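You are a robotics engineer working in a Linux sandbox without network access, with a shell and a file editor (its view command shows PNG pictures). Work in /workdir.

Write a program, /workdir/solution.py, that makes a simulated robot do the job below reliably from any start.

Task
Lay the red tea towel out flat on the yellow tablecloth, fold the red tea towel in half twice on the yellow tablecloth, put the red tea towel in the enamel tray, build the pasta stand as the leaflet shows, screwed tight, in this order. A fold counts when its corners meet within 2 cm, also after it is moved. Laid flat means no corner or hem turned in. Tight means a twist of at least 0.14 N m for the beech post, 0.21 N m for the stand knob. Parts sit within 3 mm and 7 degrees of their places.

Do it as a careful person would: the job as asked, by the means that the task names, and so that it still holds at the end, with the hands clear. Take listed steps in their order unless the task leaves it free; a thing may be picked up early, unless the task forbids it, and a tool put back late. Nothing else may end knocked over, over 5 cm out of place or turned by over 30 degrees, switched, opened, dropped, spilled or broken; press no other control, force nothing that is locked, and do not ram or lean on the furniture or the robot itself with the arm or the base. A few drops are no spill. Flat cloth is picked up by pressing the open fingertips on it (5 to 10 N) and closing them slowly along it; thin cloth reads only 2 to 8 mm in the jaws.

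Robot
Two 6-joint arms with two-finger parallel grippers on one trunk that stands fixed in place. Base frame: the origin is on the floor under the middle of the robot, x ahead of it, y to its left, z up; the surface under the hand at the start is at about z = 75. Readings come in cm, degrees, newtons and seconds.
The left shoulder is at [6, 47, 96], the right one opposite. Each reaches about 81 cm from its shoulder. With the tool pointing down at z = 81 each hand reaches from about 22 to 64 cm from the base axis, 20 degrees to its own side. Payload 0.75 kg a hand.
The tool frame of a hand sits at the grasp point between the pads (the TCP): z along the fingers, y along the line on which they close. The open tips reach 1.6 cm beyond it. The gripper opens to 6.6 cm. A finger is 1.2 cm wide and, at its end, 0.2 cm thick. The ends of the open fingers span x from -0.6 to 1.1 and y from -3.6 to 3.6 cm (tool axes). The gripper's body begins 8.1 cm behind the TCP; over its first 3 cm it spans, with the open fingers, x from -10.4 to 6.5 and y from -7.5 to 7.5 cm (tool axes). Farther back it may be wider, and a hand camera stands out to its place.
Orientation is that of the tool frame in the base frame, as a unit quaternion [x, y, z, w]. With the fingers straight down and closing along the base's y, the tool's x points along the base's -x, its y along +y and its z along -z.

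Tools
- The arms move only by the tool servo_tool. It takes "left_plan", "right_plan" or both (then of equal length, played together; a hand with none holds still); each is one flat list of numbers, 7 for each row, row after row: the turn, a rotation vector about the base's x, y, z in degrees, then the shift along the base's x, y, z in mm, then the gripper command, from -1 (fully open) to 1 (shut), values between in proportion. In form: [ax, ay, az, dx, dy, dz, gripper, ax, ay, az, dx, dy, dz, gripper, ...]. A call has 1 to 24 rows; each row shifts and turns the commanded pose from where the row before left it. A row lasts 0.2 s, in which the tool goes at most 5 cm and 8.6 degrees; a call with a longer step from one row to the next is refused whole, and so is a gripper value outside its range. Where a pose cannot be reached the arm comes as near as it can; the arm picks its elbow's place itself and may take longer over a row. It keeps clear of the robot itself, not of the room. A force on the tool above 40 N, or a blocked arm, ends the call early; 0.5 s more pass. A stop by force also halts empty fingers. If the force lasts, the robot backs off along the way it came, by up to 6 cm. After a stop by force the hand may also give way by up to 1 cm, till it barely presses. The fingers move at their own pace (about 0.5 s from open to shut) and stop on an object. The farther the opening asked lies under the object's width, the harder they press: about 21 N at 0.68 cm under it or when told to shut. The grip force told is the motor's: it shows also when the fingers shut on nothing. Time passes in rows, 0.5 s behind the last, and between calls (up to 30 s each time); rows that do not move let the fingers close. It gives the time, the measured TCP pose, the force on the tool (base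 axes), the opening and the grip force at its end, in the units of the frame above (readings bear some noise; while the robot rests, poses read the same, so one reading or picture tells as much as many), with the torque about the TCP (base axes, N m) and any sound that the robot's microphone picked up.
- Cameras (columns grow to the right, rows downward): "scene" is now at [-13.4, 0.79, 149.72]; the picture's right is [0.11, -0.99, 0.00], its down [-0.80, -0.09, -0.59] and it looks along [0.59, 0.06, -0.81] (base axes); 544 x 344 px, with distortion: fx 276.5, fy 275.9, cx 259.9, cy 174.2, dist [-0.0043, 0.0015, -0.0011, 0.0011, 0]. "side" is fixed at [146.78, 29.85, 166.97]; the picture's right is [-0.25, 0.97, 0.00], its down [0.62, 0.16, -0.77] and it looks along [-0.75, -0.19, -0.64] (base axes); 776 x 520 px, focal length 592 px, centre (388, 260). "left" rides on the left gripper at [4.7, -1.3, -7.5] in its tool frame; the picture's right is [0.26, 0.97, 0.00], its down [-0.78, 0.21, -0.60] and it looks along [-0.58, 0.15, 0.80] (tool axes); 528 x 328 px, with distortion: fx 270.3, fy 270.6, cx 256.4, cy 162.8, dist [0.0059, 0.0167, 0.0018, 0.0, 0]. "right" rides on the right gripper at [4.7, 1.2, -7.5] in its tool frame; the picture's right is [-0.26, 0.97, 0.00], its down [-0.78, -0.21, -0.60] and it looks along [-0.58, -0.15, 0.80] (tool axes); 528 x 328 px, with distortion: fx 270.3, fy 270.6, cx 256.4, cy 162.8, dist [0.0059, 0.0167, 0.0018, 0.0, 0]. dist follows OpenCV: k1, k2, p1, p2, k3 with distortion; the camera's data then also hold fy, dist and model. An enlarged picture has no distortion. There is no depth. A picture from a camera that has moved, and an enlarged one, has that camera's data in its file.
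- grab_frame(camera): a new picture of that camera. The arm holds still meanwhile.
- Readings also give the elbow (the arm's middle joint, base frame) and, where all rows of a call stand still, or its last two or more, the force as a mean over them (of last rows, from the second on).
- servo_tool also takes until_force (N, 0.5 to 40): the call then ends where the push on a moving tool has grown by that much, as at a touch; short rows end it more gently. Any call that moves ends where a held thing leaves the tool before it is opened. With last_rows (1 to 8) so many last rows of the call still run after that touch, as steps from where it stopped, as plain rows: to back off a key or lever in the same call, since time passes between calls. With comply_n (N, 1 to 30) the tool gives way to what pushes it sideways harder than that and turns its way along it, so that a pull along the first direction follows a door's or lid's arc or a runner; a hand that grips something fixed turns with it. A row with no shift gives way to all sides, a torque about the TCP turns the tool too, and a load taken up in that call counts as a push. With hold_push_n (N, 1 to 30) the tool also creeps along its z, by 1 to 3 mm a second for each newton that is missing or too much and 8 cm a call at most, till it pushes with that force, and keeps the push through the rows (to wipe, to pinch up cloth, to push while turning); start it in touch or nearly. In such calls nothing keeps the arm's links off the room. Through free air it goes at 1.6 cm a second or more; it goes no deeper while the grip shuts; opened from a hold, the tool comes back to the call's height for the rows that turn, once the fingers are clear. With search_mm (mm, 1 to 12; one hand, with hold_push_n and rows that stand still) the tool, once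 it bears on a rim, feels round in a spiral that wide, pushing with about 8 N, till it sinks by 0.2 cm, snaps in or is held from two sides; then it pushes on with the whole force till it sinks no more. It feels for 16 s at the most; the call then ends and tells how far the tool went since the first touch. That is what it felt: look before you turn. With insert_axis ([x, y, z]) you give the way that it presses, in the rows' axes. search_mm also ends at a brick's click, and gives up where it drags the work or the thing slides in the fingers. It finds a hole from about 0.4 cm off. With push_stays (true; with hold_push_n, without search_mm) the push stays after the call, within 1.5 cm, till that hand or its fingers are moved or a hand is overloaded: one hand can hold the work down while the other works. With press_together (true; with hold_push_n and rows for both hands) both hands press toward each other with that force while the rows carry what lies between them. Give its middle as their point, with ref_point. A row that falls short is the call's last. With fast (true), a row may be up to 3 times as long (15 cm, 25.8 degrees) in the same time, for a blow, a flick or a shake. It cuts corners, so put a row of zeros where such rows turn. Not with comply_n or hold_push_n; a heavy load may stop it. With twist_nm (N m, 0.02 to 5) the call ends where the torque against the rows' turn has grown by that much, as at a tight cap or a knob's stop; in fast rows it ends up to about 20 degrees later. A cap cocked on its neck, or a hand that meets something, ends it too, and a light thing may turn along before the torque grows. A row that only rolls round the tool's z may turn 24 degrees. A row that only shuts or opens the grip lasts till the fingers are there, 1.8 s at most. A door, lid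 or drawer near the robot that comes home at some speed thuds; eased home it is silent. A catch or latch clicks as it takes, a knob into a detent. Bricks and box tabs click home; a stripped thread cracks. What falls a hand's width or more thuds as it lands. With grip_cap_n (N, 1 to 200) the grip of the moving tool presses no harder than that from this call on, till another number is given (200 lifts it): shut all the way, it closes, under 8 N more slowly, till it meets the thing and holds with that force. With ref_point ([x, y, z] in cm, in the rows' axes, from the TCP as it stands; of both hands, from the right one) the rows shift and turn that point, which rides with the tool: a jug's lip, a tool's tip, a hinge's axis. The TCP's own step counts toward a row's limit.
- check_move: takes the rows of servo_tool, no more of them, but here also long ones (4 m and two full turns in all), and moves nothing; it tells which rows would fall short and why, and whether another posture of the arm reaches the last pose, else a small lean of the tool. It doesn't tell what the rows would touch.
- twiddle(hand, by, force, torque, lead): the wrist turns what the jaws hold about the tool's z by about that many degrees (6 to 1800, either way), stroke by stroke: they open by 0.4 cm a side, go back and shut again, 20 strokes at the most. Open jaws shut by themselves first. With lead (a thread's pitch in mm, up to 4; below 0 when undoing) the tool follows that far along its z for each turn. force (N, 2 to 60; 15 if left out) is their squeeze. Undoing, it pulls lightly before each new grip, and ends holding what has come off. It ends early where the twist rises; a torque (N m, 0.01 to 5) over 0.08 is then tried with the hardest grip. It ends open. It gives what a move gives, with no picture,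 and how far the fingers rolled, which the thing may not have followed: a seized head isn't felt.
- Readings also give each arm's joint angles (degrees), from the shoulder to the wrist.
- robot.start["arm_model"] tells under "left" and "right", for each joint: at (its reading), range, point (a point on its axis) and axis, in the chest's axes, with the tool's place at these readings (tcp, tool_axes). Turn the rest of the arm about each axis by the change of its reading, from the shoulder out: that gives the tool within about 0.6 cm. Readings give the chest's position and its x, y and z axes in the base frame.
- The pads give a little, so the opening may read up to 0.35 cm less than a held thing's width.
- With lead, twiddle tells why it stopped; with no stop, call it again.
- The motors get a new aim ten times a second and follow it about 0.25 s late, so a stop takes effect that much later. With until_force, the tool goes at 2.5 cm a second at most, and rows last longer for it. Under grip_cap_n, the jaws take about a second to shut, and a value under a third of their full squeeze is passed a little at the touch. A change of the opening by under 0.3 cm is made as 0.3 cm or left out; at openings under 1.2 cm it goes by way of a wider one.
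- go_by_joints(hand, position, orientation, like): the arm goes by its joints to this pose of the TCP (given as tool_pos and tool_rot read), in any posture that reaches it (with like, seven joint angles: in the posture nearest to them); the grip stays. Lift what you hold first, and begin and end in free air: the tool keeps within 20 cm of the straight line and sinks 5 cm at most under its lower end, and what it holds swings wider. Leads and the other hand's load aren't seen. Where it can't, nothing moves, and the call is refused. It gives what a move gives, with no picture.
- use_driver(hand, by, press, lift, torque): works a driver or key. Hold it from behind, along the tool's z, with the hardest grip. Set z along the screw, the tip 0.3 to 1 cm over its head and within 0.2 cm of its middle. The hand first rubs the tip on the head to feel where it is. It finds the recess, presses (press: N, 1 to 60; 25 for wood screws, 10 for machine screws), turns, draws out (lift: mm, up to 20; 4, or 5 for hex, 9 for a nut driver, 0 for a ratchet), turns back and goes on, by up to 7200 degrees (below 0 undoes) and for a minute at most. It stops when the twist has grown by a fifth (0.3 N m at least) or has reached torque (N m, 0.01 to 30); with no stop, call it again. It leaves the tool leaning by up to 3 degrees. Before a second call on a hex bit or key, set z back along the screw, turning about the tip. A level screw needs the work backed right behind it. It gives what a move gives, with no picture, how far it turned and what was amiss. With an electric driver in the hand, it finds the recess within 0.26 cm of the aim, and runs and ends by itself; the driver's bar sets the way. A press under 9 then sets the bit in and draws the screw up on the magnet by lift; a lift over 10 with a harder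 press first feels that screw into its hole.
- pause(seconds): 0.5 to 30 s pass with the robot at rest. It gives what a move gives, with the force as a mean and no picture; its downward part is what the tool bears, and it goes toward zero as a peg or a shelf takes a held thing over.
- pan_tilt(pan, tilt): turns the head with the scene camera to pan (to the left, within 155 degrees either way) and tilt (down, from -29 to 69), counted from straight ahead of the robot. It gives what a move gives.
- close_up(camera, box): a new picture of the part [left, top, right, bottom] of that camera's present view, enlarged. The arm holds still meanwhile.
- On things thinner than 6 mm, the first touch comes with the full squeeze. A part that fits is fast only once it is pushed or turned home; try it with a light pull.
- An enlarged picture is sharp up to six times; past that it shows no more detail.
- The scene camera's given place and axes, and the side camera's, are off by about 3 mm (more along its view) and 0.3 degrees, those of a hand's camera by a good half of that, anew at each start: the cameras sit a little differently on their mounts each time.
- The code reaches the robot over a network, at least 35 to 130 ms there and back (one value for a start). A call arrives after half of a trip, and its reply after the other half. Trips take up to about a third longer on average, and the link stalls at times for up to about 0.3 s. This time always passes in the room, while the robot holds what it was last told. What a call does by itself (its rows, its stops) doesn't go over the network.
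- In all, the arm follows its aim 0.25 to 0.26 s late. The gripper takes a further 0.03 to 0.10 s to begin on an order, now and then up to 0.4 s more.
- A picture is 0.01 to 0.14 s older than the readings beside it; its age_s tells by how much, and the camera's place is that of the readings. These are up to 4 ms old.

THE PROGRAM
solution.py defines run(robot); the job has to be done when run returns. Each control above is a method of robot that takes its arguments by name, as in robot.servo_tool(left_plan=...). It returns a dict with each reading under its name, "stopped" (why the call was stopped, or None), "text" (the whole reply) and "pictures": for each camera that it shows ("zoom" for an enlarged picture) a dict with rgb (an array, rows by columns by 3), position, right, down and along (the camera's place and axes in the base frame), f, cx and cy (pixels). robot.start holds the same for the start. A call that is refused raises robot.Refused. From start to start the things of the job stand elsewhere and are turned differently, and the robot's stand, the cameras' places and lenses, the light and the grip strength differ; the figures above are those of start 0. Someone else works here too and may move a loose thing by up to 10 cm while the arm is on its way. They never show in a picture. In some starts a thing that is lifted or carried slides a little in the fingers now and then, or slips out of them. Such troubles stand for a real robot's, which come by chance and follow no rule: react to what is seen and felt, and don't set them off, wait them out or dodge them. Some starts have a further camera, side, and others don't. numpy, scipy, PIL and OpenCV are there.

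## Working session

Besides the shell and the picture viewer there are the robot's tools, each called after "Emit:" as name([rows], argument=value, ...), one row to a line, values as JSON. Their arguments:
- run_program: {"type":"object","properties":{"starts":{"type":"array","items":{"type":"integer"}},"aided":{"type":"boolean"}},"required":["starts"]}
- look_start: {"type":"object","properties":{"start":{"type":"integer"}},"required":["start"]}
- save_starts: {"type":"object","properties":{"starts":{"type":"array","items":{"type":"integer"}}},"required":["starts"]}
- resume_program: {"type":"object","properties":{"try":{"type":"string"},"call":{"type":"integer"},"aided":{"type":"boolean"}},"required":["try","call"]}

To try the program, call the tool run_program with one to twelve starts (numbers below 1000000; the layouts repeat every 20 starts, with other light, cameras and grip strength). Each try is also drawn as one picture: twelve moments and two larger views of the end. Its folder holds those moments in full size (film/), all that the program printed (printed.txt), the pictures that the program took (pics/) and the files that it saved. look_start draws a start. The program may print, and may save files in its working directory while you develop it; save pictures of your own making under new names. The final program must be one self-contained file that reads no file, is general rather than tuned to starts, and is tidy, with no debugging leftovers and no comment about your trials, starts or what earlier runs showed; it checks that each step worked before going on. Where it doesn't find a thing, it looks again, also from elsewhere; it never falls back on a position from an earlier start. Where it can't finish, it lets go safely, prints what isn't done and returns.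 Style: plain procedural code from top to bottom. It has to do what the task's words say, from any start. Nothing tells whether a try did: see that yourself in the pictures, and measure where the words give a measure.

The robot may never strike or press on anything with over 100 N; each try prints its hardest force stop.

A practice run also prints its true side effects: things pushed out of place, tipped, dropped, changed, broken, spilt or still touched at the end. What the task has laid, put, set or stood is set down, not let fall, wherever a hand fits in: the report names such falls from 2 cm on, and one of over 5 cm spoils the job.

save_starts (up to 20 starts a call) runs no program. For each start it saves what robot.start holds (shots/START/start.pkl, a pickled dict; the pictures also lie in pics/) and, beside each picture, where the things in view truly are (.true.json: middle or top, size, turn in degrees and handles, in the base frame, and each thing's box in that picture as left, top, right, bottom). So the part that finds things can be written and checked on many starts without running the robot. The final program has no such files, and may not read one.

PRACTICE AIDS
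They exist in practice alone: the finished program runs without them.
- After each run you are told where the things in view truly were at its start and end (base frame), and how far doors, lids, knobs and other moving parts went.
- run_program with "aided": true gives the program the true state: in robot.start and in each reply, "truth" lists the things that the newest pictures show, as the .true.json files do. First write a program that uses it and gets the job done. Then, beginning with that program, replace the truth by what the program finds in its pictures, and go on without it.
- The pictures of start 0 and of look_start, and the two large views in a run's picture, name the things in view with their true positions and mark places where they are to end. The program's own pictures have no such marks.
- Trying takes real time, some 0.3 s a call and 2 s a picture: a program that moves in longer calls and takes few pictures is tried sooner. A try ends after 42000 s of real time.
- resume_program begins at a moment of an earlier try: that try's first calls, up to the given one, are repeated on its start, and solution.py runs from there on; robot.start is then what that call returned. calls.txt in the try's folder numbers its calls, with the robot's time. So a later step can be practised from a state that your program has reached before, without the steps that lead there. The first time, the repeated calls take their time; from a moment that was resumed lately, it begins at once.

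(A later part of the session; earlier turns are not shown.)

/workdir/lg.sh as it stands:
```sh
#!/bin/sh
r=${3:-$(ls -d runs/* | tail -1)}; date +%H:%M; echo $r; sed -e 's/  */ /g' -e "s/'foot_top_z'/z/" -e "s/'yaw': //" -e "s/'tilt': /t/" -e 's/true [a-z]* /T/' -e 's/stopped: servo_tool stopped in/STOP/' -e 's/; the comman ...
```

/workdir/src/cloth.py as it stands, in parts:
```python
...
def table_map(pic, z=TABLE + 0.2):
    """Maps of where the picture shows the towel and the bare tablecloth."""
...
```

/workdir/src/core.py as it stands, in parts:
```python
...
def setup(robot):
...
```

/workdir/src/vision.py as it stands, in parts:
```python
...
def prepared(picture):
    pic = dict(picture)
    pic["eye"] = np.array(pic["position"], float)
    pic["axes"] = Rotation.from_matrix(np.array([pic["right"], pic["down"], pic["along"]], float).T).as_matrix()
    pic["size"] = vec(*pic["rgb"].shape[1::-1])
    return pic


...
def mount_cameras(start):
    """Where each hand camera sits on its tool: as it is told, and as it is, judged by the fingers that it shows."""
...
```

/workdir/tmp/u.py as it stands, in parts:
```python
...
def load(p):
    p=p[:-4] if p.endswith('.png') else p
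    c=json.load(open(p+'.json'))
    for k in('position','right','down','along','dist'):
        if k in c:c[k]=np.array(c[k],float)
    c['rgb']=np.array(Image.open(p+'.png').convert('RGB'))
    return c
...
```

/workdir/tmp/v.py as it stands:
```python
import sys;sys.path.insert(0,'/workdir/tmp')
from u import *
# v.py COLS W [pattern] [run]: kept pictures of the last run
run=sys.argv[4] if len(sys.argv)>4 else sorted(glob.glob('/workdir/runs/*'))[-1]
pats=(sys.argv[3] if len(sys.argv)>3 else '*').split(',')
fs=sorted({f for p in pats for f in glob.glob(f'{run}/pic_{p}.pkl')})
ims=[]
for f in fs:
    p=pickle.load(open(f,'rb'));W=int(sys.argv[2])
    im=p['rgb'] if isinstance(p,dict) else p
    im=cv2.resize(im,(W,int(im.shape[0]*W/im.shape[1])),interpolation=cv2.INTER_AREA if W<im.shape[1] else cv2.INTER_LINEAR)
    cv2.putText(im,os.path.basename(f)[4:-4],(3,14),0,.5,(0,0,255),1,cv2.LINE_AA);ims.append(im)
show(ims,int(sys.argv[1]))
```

View /workdir/tmp/m.png

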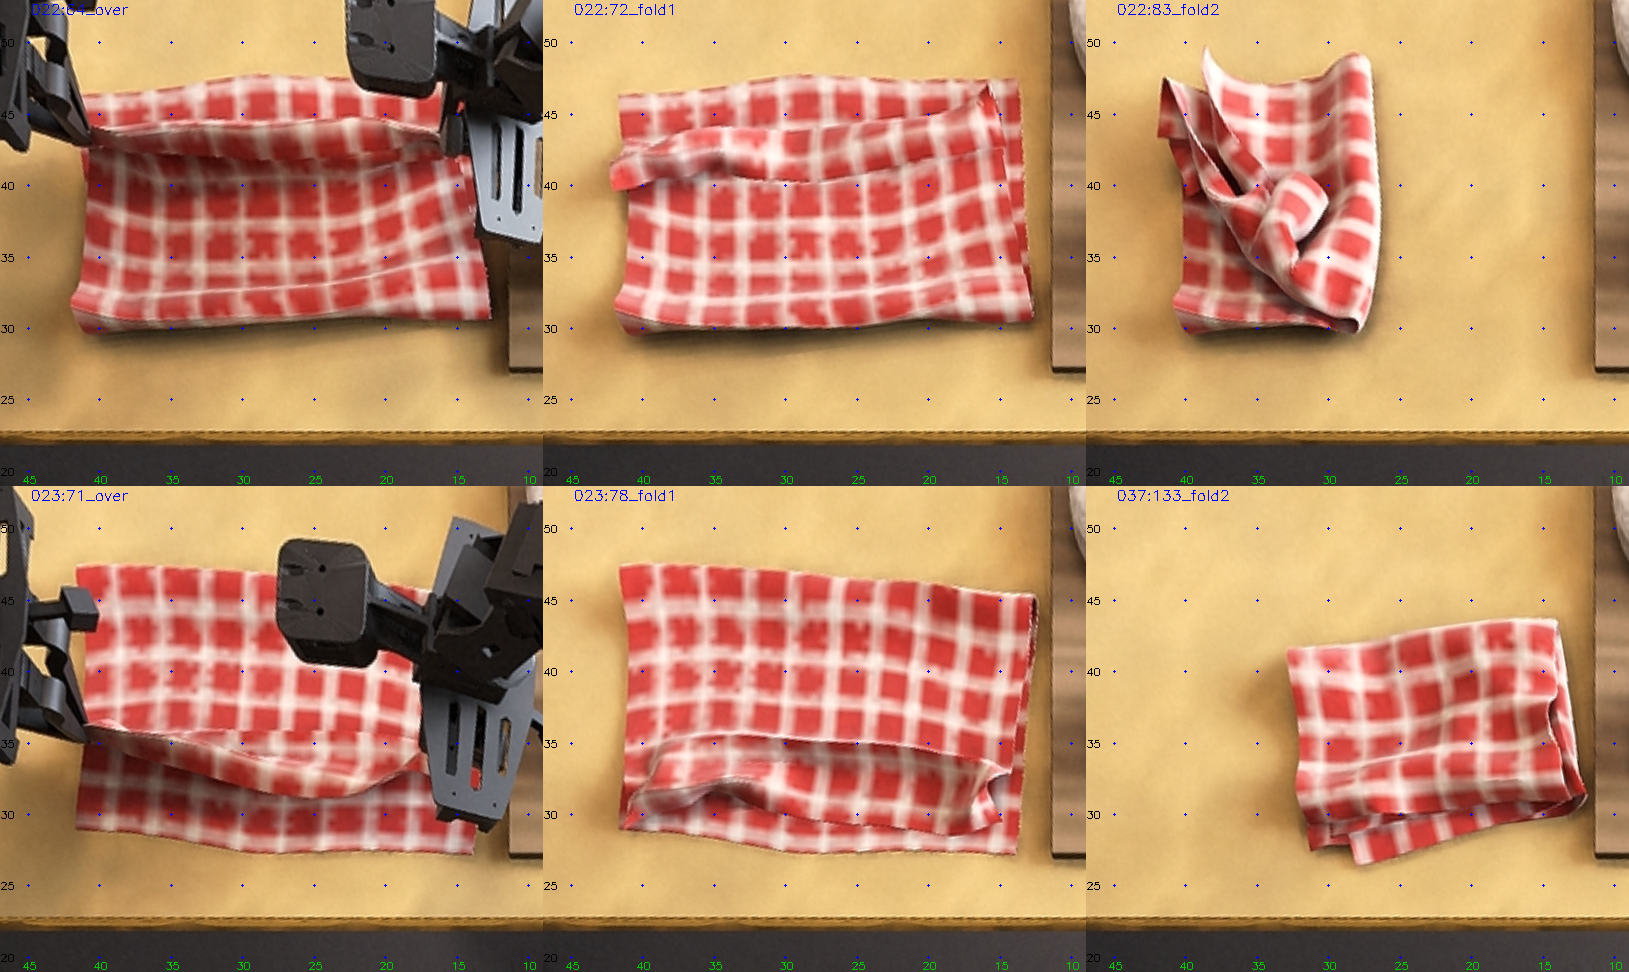

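```bash
cd /workdir && for r in 029 032 033; do ./lg.sh 'bear\|checkpoint' 170 runs/${r}_start0 | sed -e 's/seen.*//' -e 's/(array(//' | tail -n +2 | tail -14; ls runs/${r}_start0/*.pkl | xargs -n1 basename | grep _s.pkl | tr '\n' ' '; done; python3 tmp/v.py 3 600 '*_s' runs/033_start0
```

```text
runs/029_start0
100#52 flat [24.2, 13.8, 75.1, 61.9, 12.8, 75.1, 61.4, 40.8, 75.1, 24.6, 41.4, 75.9]), 1.0, 76.5) 
100#53 [43.01 14.85 75.1] [42.59 38.45 75.1]
120#59 pinched left [42.6 38.4 75.1] o0.5 F[1.2 0.5 9.3] right [43.4 15.5 75.7] o0.25 F[-3.2 -4.2 9.2]
120#60 pinched [27.7, 11.8, 75.1, 59.9, 13.2, 75.1, 58.9, 41.2, 75.1, 22.8, 39. , 75.8]), 0.92, 76.9) 
122#61 STOP row 4 (left hand): the held thing left the tool
122#61 lost left [42.4 38.9 76.6] o0.0 F[0.8 0.4 0.1] right [43.3 15.3 75.7] o0.25 F[-0.3 0.8 2.1]
152#89 STOP row 1 (right hand): the held thing left the tool
158#90 pinchedr left [31.4 59.3 92.7] t-0.72 o2.99 F[1.4 0.8 0.9] right [38.3 14.5 75.6] t-0.19 o0.29 F[-3.5 -6. 7.3]
160#92 fin left [31.4 59.3 92.7] t-0.72 o2.99 F[1.2 0.5 0.7] right [38.2 14.8 78.4] t-14.39 o0.29 F[-0.4 -1.9 -3.5]
160#93 fin [24.5, 28.8, 75.2, 25.1, 28.6, 75.1, 52.9, 28.2, 75.1, 52.2, 30.2, 75.7]), 0.44, 80.6) 
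161#95 fin left [31.4 59.3 92.7] t-0.72 o2.99 F[1.4 1.1 1.2] right [38.5 17. 83.6] t-16.80 o0.29 F[0.1 -1.1 -2.3]
161#96 fin [25.1, 27.8, 75.2, 25.8, 27.8, 75.1, 52.3, 26. , 75.1, 52. , 28. , 75.7]), 0.35, 85.7) 
176#102 pinched2 left [38.5 28. 75.2] t0.30 o0.58 F[0.9 -0.5 7.8] right [38.4 17. 83.7] t-16.87 o0.29 F[0. -0.3 -3.3]
176#103 pinched2 [27.6, 29. , 75.1, 26.9, 28.2, 75.2, 50.3, 27.2, 75.1, 49.2, 29.6, 75.5]), 0.31, 85.7) 
179#105 up2 left [38.8 28.7 89.6] t0.27 o0.36 F[0.4 -0.2 -3.8] right [38.7 15.2 91.2] t-16.32 o0.29 F[1.8 6.1 -1.7]
179#106 up2 [38.5, 32. , 79.9, 38.6, 30.8, 77.4, 42.5, 28.4, 77.8, 41.3, 31.2, 79.5]), 0.13, 93.4) 
185#110 down2 left [28.6 28.5 79.1] t-0.74 o0.36 F[1.3 -0.8 1.5] right [28.2 14.2 78.4] t-7.56 o0.22 F[0.1 -0.6 1.3]
185#111 down2 [32.7, 33.6, 76.2, 38.3, 32.2, 75.1, 39.7, 29.2, 75.2, 37.3, 32.4, 75.6]), 0.23, 82.0) 
190#115 fold2 [33. , 33.6, 76.3, 38.3, 32.2, 75.1, 39.6, 29.2, 75.2, 37.5, 32.4, 75.8]), 0.29, 79.4) 
190#116 wall 1798966096.17
pic_0068_up_s.pkl pic_0072_turned_s.pkl pic_0075_down_s.pkl pic_0079_fold1_s.pkl pic_0091_pinchedr_s.pkl pic_0094_fin_s.pkl pic_0097_fin_s.pkl pic_0100_hover_s.pkl pic_0104_pinched2_s.pkl pic_0107_up2_s.pkl pic_0112_down2_s.pkl pic_0116_fold2_s.pkl 141#80 [37.02 30.3 75.33] [37.95 14.12 75.33] [37.06 29.68 75.33]
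152#85 pinchedr left [31.3 59. 92.8] t-0.94 o3.02 F[5.3 1.9 0.4] right [38.1 15.1 75.7] t-0.55 o0.32 F[3.9 9.3 10.2]
153#87 fin left [31.3 59. 92.8] t-0.94 o3.02 F[3.9 2. 0.2] right [38.2 14.7 78.] t-16.57 o0.29 F[0.5 2.6 -3.7]
153#88 fin [24.3, 25.6, 75.3, 22.4, 25.4, 75.2, 49.2, 31.6, 75.1, 51.4, 28.8, 75.7]), 0.46, 79.7) 
155#90 fin left [31.3 59. 92.8] t-0.94 o3.02 F[5.2 2.1 0.6] right [38. 17.5 83.6] t-18.89 o0.29 F[-0.2 -0.7 -3.2]
155#91 fin [25. , 24.4, 75.3, 23.2, 23.6, 75.2, 48.8, 30.6, 75.1, 50.4, 27.2, 75.7]), 0.37, 85.2) 
170#98 pinched2 left [37.7 29.3 75.2] t-1.37 o0.54 F[-0.4 -0.3 7.7] right [38. 17.6 83.7] t-18.90 o0.29 F[-0.4 -0.9 -3.2]
170#99 pinched2 [27. , 25.8, 75.3, 24.9, 24.8, 75.2, 48.1, 29. , 75.1, 47.9, 29. , 75.7]), 0.32, 85.3) 
173#101 up2 left [38. 29.9 89.9] t0.08 o0.36 F[0.1 -1.2 -4.8] right [38.4 15.9 91.1] t-18.19 o0.29 F[-0.8 -0.4 -4.2]
173#102 up2 [36.5, 28.4, 79.8, 36.8, 27.6, 77. , 39.8, 28.4, 79.6, 40.9, 31.4, 80.2]), 0.13, 93.2) 
179#106 down2 left [27.6 29.4 78.8] t-0.17 o0.36 F[1.3 -5.8 -1.] right [28.1 14.5 78.7] t-8.40 o0.29 F[0.6 7.1 3.]
179#107 down2 [31.7, 28.4, 75.1, 37.4, 25.6, 75.1, 36.5, 29.6, 75.1, 36. , 32.2, 75.5]), 0.23, 81.5) 
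185#111 fold2 [31.6, 28.4, 75.1, 37.5, 25.4, 75.1, 36.7, 29.8, 75.1, 36.3, 32.4, 75.7]), 0.26, 80.1) 
185#112 wall 1798966534.07
pic_0068_up_s.pkl pic_0072_turned_s.pkl pic_0075_down_s.pkl pic_0079_fold1_s.pkl pic_0086_pinchedr_s.pkl pic_0089_fin_s.pkl pic_0092_fin_s.pkl pic_0096_hover_s.pkl pic_0100_pinched2_s.pkl pic_0103_up2_s.pkl pic_0108_down2_s.pkl pic_0112_fold2_s.pkl 
```

View /workdir/tmp/m.png

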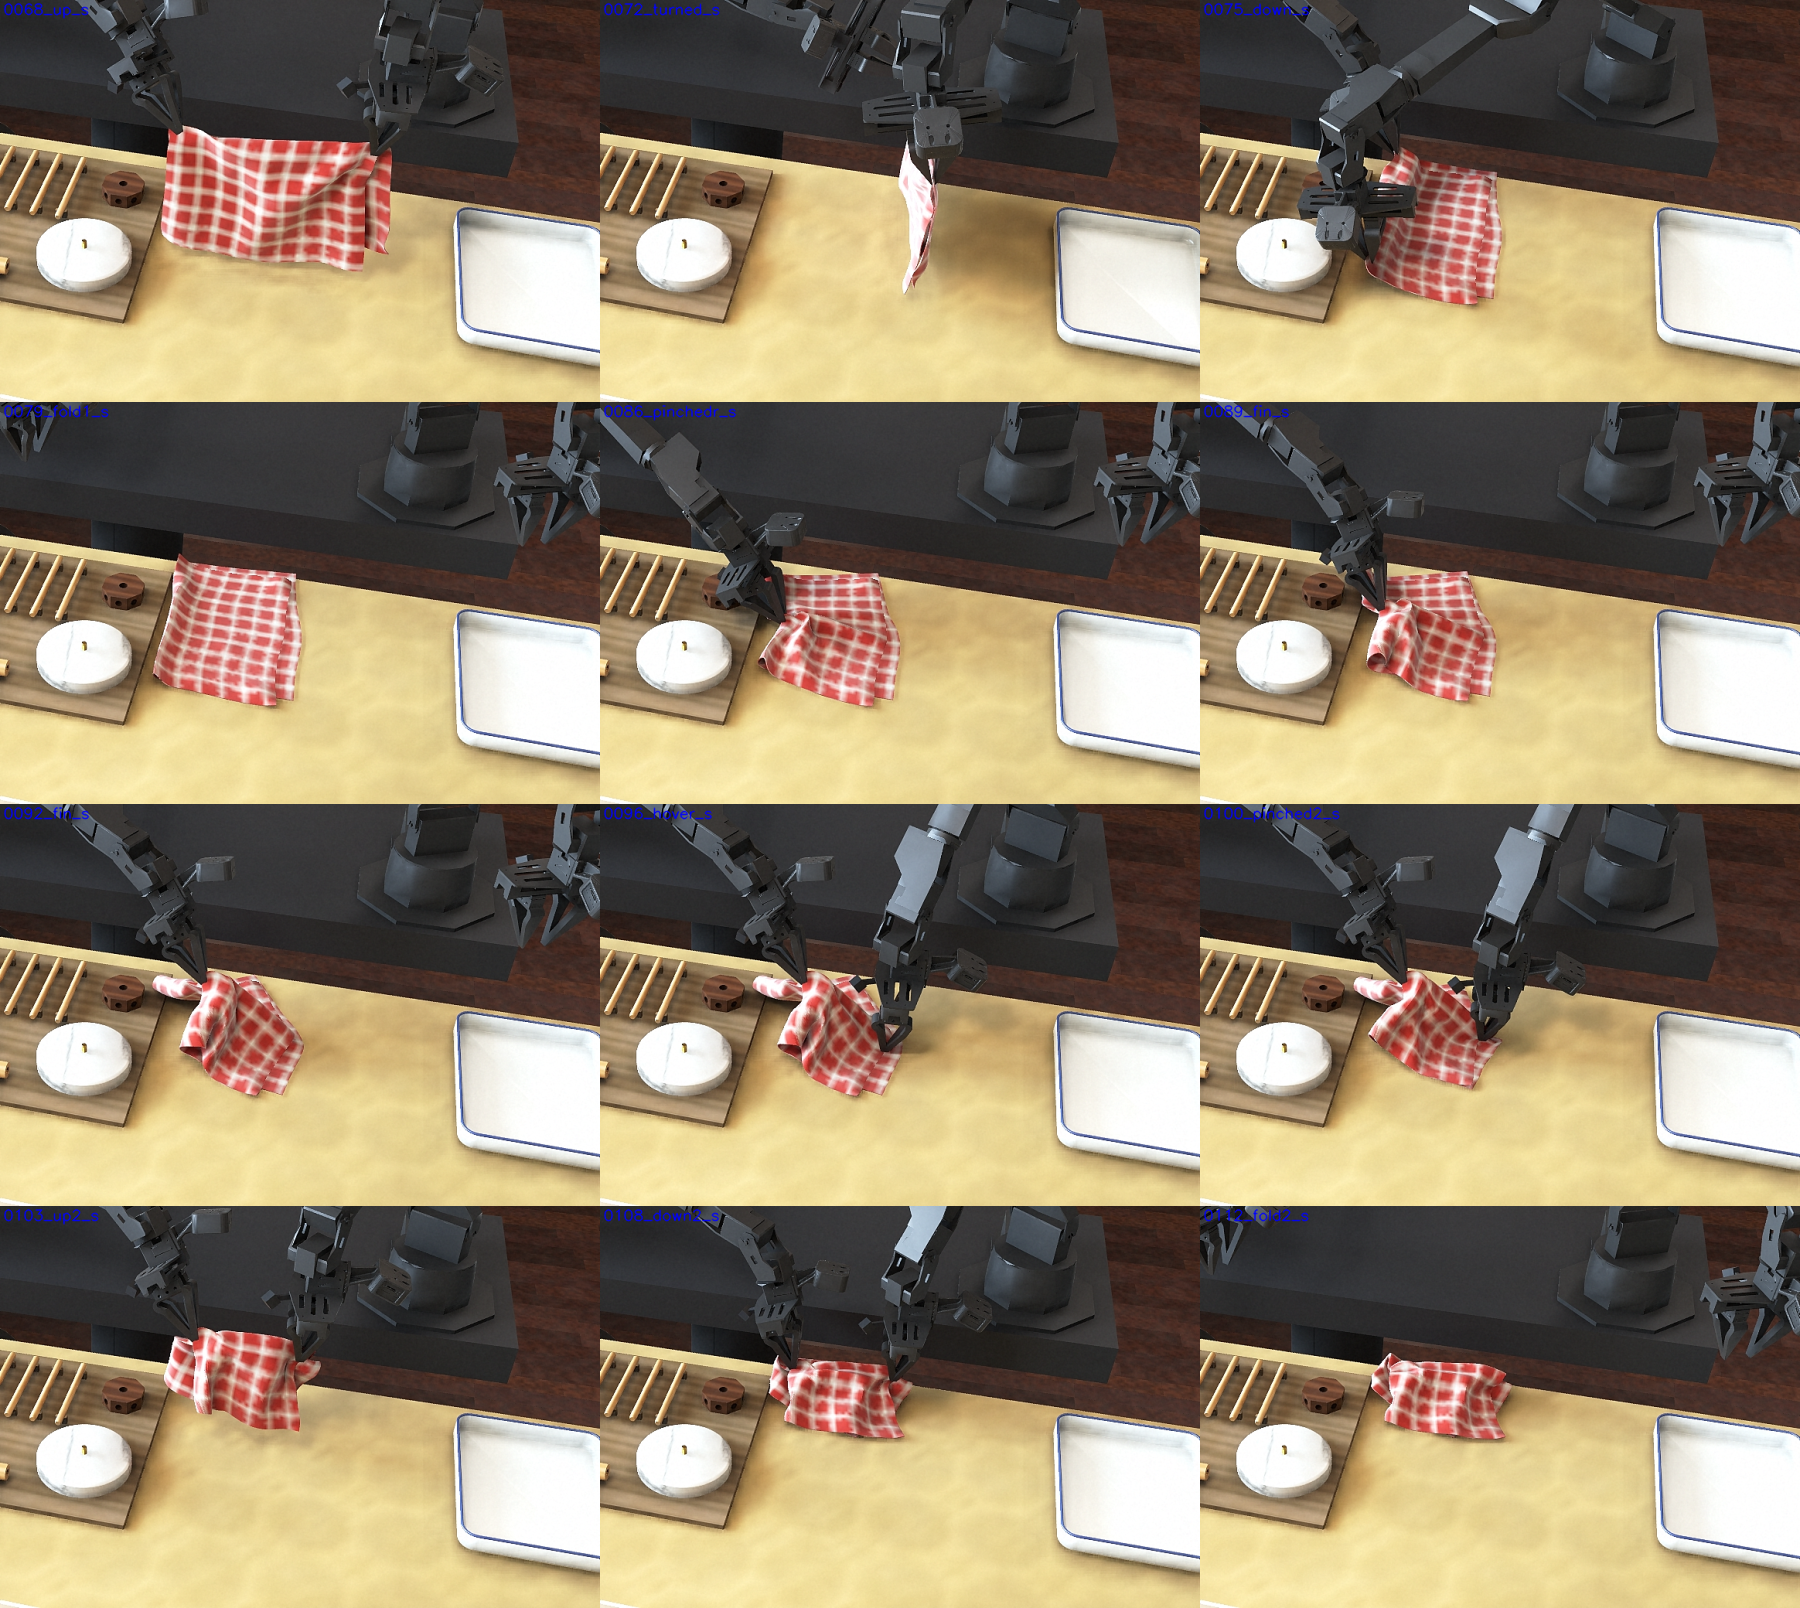

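```bash
cd /workdir && ./lg.sh 'bear\|checkpoint' 220 runs/019_start0 | sed -e 's/(array(//' | tail -n +2 | head -12; cat > tmp/st.py <<'E'
import sys,pickle,glob,json,numpy as np,cv2
ns={};exec(''.join(open(f'/workdir/src/{n}.py').read() for n in ('core','vision','parts','cloth')),ns)
ims=[];cell=.12;x0,x1,y0,y1=16,72,5,66
for k in range(8):
    st=pickle.load(open(f'/workdir/shots/{k}/start.pkl','rb'))
    class R: start=st
    ns['setup'](R);ns['mount_cameras'](st);p=ns['prepared'](st['pictures']['scene'])
    t=json.load(open(glob.glob(f'/workdir/shots/{k}/**/*scene*.true.json',recursive=True)[0]));t=t['things'] if isinstance(t,dict) else t
    o=next(o for o in t if 'tea towel' in o['name']);print(k,np.array(o['own_corners']).round(1)[:,:2].ravel(),o['lies_open'],[ (np.round(q['centre'] if 'centre' in q else q['top'],1),q['yaw']) for q in t if 'tray' in q['name']])
    im=np.ascontiguousarray(ns['top_view'](p,75.4,cell,((x0,x1),(y0,y1)))[0][::-1,::-1,::-1]).astype(np.uint8)
    for c in o['own_corners']: cv2.circle(im,(int((y1-c[1])/cell),int((x1-c[0])/cell)),4,(255,0,0),2)
    ims.append(im)
cv2.imwrite('/workdir/tmp/m.png',np.vstack([np.hstack(ims[i:i+4]) for i in range(0,8,4)]))
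E
python3 tmp/st.py
```

```text
runs/019_start0
4#4 start [28.8, 21.6, 75.1, 64.2, 22. , 75.1, 61.9, 36.6, 75.1, 30.1, 34.8, 75.1]), 0.51, 78.5) seen [62. 36.2 31.6 37.4 29.2 21.6 65. 20.4] 534.16
44#24 nr [25.5, 13.6, 75.1, 61.5, 21.6, 75.1, 62.6, 34.6, 75.1, 27. , 34. , 75.1]), 0.68, 77.9) seen [62.4 34.4 27.6 37. 26. 13.6 62.6 19.2] 704.4
64#30 pinched left [29.2 34.5 75.1] o1.12 F[2.6 -0.6 10.2] right [28.1 14.6 75.4] o0.68 F[3. 3.4 9.6]
68#31 hang left [30.1 35.4 111.5] o1.04 F[1.3 0.5 -3.8] right [29.6 16.7 109.6] o0.25 F[0.5 0.5 -3.2]
68#32 hang [29.7, 16.2, 108.8, 24.8, 20.2, 75.7, 31.2, 44. , 79.3, 30.7, 37.4, 109.7]), 0.11, 113.4) seen [66.2 69.2 35.4 45.4 27.6 20.6 68. 33.] 1119.96
72#34 laid left [27.8 35.4 78.4] o1.04 F[2.2 -0.8 2.5] right [27.5 14.7 79.4] o0.22 F[1.9 3.2 2.6]
78#38 laid [27.5, 14. , 79. , 53.1, 11.4, 75.1, 56.1, 38.6, 75.1, 21. , 38.8, 71.4]), 0.85, 80.7) seen [27.2 16.2 52.6 11.6 55.6 38.8 22.6 40.] 684.8
89#43 pinched left [51.7 13.4 75.2] o0.0 F[1.4 -1.7 8.6] right [27.4 14.7 79.4] o0.22 F[1. 2.6 2.1]
96#45 hang2 left [48.5 48.5 99.9] o0.0 F[8.2 0.5 2.1] right [48.2 17.5 101.2] o0.22 F[-7.4 -11.2 -1.3]
96#46 hang2 [47.5, 17.8, 100.6, 45.1, 9.6, 76. , 44.6, 36.4, 75.1, 45.4, 16.4, 79.2]), 0.29, 102.0) seen [41.2 8.8 72.4 24.4 71.6 27.8 45. 36.2] 356.88
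100#48 down2 left [27. 48.6 78.2] o0.0 F[1.4 -0.7 3.] right [24.8 16.7 76.] o0.22 F[-4.4 -12.2 1.6]
0 [29.7 34.5 28.4 21.3 63.8 21.8 61.5 36.3] 0.51 [(array([39.6, 48.6, 75.4]), -75.0)]
1 [26.8 29.2 27.8 15.8 62.3 22.8 57.6 36.5] 0.52 [(array([38.9, 52.2, 75.4]), -88.0)]
2 [22.1 29.7 22.  16.5 56.8 18.7 54.  33. ] 0.48 [(array([41.1, 51.1, 75.4]), -90.0)]
3 [29.9 33.9 28.1 20.8 63.4 20.1 61.7 34.9] 0.51 [(array([41.3, 52.3, 75.4]), -93.0)]
4 [25.4 31.3 23.8 18.  59.  18.5 56.8 32.9] 0.52 [(array([40.9, 46.1, 75.4]), -87.0)]
5 [30.8 33.2 29.1 20.2 63.6 18.9 62.8 33. ] 0.48 [(array([40.6, 48.4, 75.4]), -86.0)]
6 [29.3 26.4 29.5 13.  64.4 17.7 60.4 31.8] 0.51 [(array([41.5, 43.1, 75.4]), -89.0)]
7 [24.3 31.3 24.4 18.  59.  20.9 56.  35. ] 0.49 [(array([40.8, 50.9, 75.4]), -93.0)]
```

View /workdir/tmp/m.png

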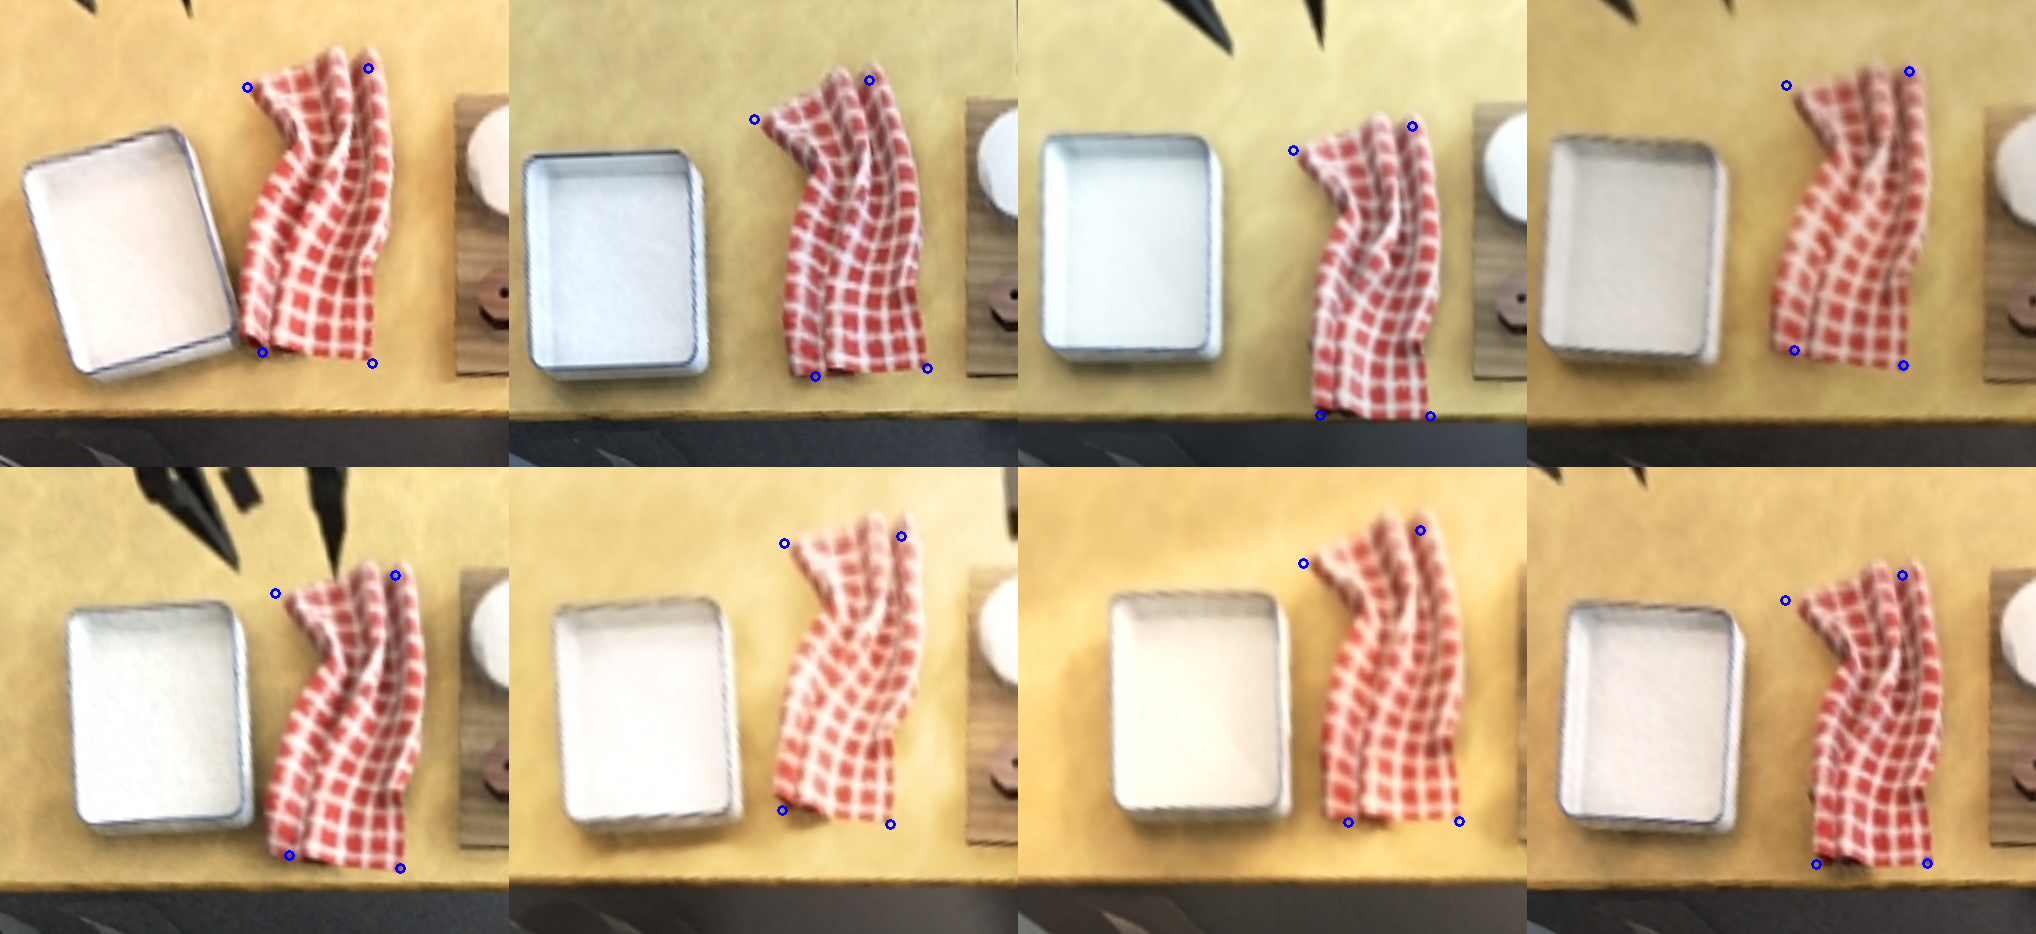

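```bash
cd /workdir
grep -n "^def " src/vision.py src/parts.py; sed -n '/^def look/,/^def viewpoint/p;/^def park/,$p' src/vision.py; sed -n '/^def top_view/,/^def /p;/^def survey/,$p' src/parts.py; sed -n '/^def building_site/,/^def /p' src/stand.py; cat build.py
```

```text
src/vision.py:5:def prepared(picture):
src/vision.py:13:def project(pic, points):
src/vision.py:26:def rays(pic, pixels):
src/vision.py:34:def on_level(pic, pixels, z):
src/vision.py:40:def sample(image, pixels):
src/vision.py:47:def inside(pic, pixels, margin=0):
src/vision.py:53:def across(axis):
src/vision.py:59:def drum(a, b, radius, rims=(1, 1), sides=True):
src/vision.py:71:def ring(centre, axis, radius):
src/vision.py:75:def octagon(radius, low, high):
src/vision.py:84:def block(corners):
src/vision.py:90:def placed(shapes, p, R):
src/vision.py:104:def hidden(points, eye, shapes):
src/vision.py:119:def edges(pic, shapes, covers=(), spacing=5):
src/vision.py:152:def slopes(pic, blur=1.2):
src/vision.py:162:def edge_strength(pic, pixels, normals, blur=1.2):
src/vision.py:172:def best_shift(pic, pixels, normals, reach):
src/vision.py:183:def fit(pics, shapes, p, R, loose, reach, covers=(), frame=LEVEL):
src/vision.py:234:def finger_edges(opening):
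src/vision.py:244:def finger_bodies(opening):
src/vision.py:254:def box_corners(xs, ys, zs):
src/vision.py:258:def hand_bodies(hand):
src/vision.py:269:def mount_cameras(start):
src/vision.py:280:def check_mount(hand, pic):
src/vision.py:290:def aimed(camera, picture):
src/vision.py:303:def mounted(pic):
src/vision.py:311:def other(hand):
src/vision.py:315:def whole_view(camera):
src/vision.py:323:def look(camera, points=None, margin=1.0):
src/vision.py:339:def point_head(pan, tilt):
src/vision.py:344:def viewpoint(hand, target, yaw, lean, distance, slant=22):
src/vision.py:352:def park(*hands, height=TABLE + 20):
src/parts.py:5:def stack(*pieces):
src/parts.py:30:def lying(yaw):
src/parts.py:35:def extent(kind, p, R):
src/parts.py:40:def top_view(pic, z, cell, area):
src/parts.py:48:def seen_area(pic, z):
src/parts.py:53:def candidates(pic, kind, count):
src/parts.py:87:def overlap(kind, a, b):
src/parts.py:94:def colour(pic, kind, p, R):
src/parts.py:101:def right_colour(pic, kind, p, R):
src/parts.py:113:def refine(pics, kind, p, R, reach=0.5, sink=0.0, covers=()):
src/parts.py:119:def search(pics, kind, count=1, taken=()):
src/parts.py:136:def shapes_of(name):
src/parts.py:141:def known_shapes(but=None):
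src/parts.py:145:def kind_of(name):
src/parts.py:151:def sight(pic, reach):
src/parts.py:164:def solve_errors(hand):
src/parts.py:184:def calibrate(hand, views):
src/parts.py:206:def table_views():
src/parts.py:211:def survey():
def look(camera, points=None, margin=1.0):
    """A new picture; with points, enlarged to show them and margin cm round them."""
    if points is not None:
        view, points = whole_view(camera), np.atleast_2d(points)
        pixels = project(view, points)
        room = margin * view["f"] / norm(points.mean(0) - view["eye"])
        low, high = np.maximum(pixels.min(0) - room, 0), np.minimum(pixels.max(0) + room, view["size"])
        share = max(((high - low) / view["size"]).max(), 1 / 6)
        if share < 0.85:
            size = share * view["size"]
            corner = np.clip((low + high - size) / 2, 0, view["size"] - size)
            box = [int(v) for v in np.r_[corner, corner + size].round()]
            return aimed(camera, call("close_up", camera=camera, box=box)["pictures"]["zoom"])
    return aimed(camera, call("grab_frame", camera=camera)["pictures"][camera])


def point_head(pan, tilt):
    call("pan_tilt", pan=pan, tilt=tilt)
    S["lens"]["scene"] = prepared(call("grab_frame", camera="scene")["pictures"]["scene"])


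def viewpoint(hand, target, yaw, lean, distance, slant=22):
def park(*hands, height=TABLE + 20):
    """Takes hands up and out of the scene camera's way."""
    sides = {hand: np.sign(shoulder(hand)[1]) for hand in hands or HANDS}
    travel({hand: (shoulder(hand) + vec(25, 8 * side, 9), tool(15 * side)) for hand, side in sides.items()}, height)
def top_view(pic, z, cell, area):
    """The picture laid on the level z: its rows run along x and its columns along y. Also the places and which of them it shows."""
    x, y = np.meshgrid(np.arange(*area[0], cell), np.arange(*area[1], cell), indexing="ij")
    points = np.dstack([x, y, np.full_like(x, z)])
    pixels = project(pic, points)
    return sample(pic["rgb"], pixels), points, inside(pic, pixels, 1)


def seen_area(pic, z):
def survey():
    """Finds all parts of the stand."""
    park()
    point_head(*HEAD)
    views, S["parts"] = table_views(), {}
    for kind in SHAPES:
        for k, found in enumerate(search(views, kind, 8 if kind == "rod" else 1)):
            S["parts"][f"rod {k}" if kind == "rod" else kind] = found


VIEWS = dict(right=((3, 0, 0, 0, 25), (3, 2, 95, 0, 25), (3, 10, 50, 30, 30), (0, -6, -35, 10, 22), (5, -2, 130, 0, 23), (5, 0, -60, -10, 27), (0, 10, 75, 40, 28)),
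             left=((3, 10, -50, 0, 24), (3, 10, -120, 5, 26), (0, 8, -80, 30, 34), (3, 13, 5, 0, 25), (3, 10, -40, 30, 30), (3, 14, -90, 0, 27), (3, 14, -165, 0, 25)))
def building_site():
    """A bare place on the tablecloth where the left hand can work straight down and the right hand reaches the hub."""
    bare = table_map(look("scene", box_corners((22, 66), (0, 45), (TABLE,))), TABLE)["bare"].astype(np.uint8)
    room = cv2.distanceTransform(cv2.morphologyEx(bare, cv2.MORPH_CLOSE, disc(0.6)), cv2.DIST_L2, 5) * CELL
    points = places(np.dstack(np.indices(room.shape)))
    cost = np.linalg.norm(points - at_height(shoulder("left") + vec(36, -27, 0), TABLE), axis=-1) + 8 * np.maximum(8.7 - room, 0)
    return points[np.unravel_index(np.argmin(cost), cost.shape)]


def move_foot(site):
import sys,zlib,base64,pickle
# build.py exp [checkpoint.pkl]
parts=['core','vision','parts','cloth','towel','stand','main']
import os
s=''.join(open(f'src/{p}.py').read() for p in parts if os.path.exists(f'src/{p}.py'))
if len(sys.argv)>1:
    st=''
    if len(sys.argv)>2:
        raw=open(sys.argv[2],'rb').read();st=base64.b64encode(zlib.compress(raw)).decode();print('call',pickle.loads(raw)['calls'])
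    s+=open('src/dev.py').read()+f'STATE={st!r}\n'+open(f'src/{sys.argv[1]}.py').read()
open('solution.py','w').write(s);compile(s,'solution.py','exec')
```

```bash
cd /workdir && cat > tmp/st2.py <<'E'
import sys,pickle,glob,json,numpy as np,cv2
np.set_printoptions(precision=2,suppress=True,linewidth=220)
ns={};exec(''.join(open(f'/workdir/src/{n}.py').read() for n in ('core','vision','parts','cloth')),ns);globals().update(ns)
for k in (0,1,5,6,8):
    st=pickle.load(open(f'/workdir/shots/{k}/start.pkl','rb'))
    class R: start=st
    setup(R);mount_cameras(st);p=prepared(st['pictures']['scene'])
    m=table_map(p,75)
    r,b,l=m['tints']
    print(k,'edge x 20.6..',np.median(l[23:40,70:230],1))
    y0=4 if k==6 else 9
    for c in (r,b,l): print('  board',y0,np.median(c[70:200,(y0+2)*5:(y0+6)*5],0))
E
python3 tmp/st2.py
```

```text
0 edge x 20.6.. [-1.33 -1.33 -1.33 -1.33 -1.32 -1.28 -1.2  -1.05 -0.86 -0.65 -0.49 -0.34 -0.17 -0.05 -0.01 -0.01 -0.01]
  board 9 [0.06 0.07 0.07 0.06 0.07 0.07 0.08 0.09 0.1  0.11 0.12 0.13 0.13 0.12 0.12 0.12 0.12 0.12 0.12 0.11]
  board 9 [ 0.1   0.1   0.09  0.09  0.08  0.07  0.07  0.06  0.05  0.03 -0.01 -0.07 -0.08 -0.08 -0.1  -0.12 -0.14 -0.14 -0.13 -0.13]
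  board 9 [-0.41 -0.41 -0.44 -0.46 -0.48 -0.5  -0.53 -0.55 -0.54 -0.54 -0.52 -0.49 -0.42 -0.32 -0.24 -0.22 -0.21 -0.19 -0.17 -0.15]
1 edge x 20.6.. [-1.31 -1.33 -1.32 -1.31 -1.28 -1.18 -1.09 -0.87 -0.69 -0.55 -0.4  -0.21 -0.06 -0.02 -0.03 -0.04 -0.04]
  board 9 [0.04 0.04 0.05 0.05 0.05 0.05 0.06 0.07 0.07 0.08 0.09 0.09 0.08 0.08 0.09 0.09 0.08 0.08 0.07 0.07]
  board 9 [ 0.11  0.11  0.11  0.11  0.11  0.1   0.09  0.08  0.06  0.02 -0.01 -0.04 -0.04 -0.06 -0.08 -0.09 -0.1  -0.09 -0.09 -0.08]
  board 9 [-0.41 -0.42 -0.42 -0.41 -0.42 -0.44 -0.46 -0.47 -0.47 -0.45 -0.42 -0.34 -0.21 -0.15 -0.13 -0.12 -0.11 -0.1  -0.08 -0.07]
5 edge x 20.6.. [-1.11 -1.1  -1.08 -1.07 -1.03 -1.   -0.94 -0.85 -0.69 -0.51 -0.31 -0.15 -0.04  0.01  0.02  0.02  0.02]
  board 9 [0.1  0.1  0.1  0.11 0.11 0.11 0.11 0.11 0.11 0.1  0.09 0.07 0.05 0.04 0.04 0.03 0.03 0.02 0.01 0.01]
  board 9 [ 0.06  0.06  0.05  0.05  0.04  0.04  0.02  0.   -0.03 -0.05 -0.06 -0.07 -0.07 -0.07 -0.08 -0.08 -0.08 -0.07 -0.06 -0.05]
  board 9 [-0.21 -0.22 -0.23 -0.24 -0.25 -0.25 -0.25 -0.26 -0.25 -0.23 -0.17 -0.11 -0.06 -0.03 -0.02 -0.01 -0.01 -0.    0.    0.01]
6 edge x 20.6.. [-1.25 -1.24 -1.23 -1.21 -1.19 -1.14 -1.06 -0.95 -0.79 -0.6  -0.42 -0.25 -0.11 -0.02  0.02  0.03  0.03]
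  board 4 [0.09 0.08 0.09 0.09 0.09 0.09 0.09 0.1  0.1  0.11 0.11 0.1  0.09 0.09 0.08 0.08 0.08 0.07 0.07 0.06]
  board 4 [ 0.07  0.07  0.07  0.06  0.06  0.05  0.04  0.02 -0.02 -0.04 -0.06 -0.06 -0.07 -0.07 -0.08 -0.09 -0.1  -0.1  -0.1  -0.1 ]
  board 4 [-0.37 -0.37 -0.38 -0.41 -0.42 -0.41 -0.42 -0.42 -0.4  -0.38 -0.34 -0.27 -0.2  -0.16 -0.14 -0.12 -0.11 -0.1  -0.09 -0.08]
8 edge x 20.6.. [-1.45 -1.43 -1.41 -1.39 -1.32 -1.16 -0.95 -0.73 -0.58 -0.44 -0.28 -0.14 -0.08 -0.07 -0.08 -0.08 -0.08]
  board 9 [0.06 0.07 0.07 0.07 0.07 0.09 0.1  0.12 0.13 0.15 0.15 0.15 0.14 0.14 0.14 0.14 0.14 0.13 0.12 0.11]
  board 9 [ 0.08  0.08  0.08  0.08  0.07  0.07  0.04  0.02 -0.02 -0.06 -0.1  -0.12 -0.12 -0.14 -0.16 -0.17 -0.18 -0.17 -0.15 -0.13]
  board 9 [-0.44 -0.44 -0.44 -0.47 -0.5  -0.51 -0.53 -0.52 -0.51 -0.51 -0.49 -0.41 -0.3  -0.25 -0.24 -0.22 -0.2  -0.18 -0.16 -0.13]
```

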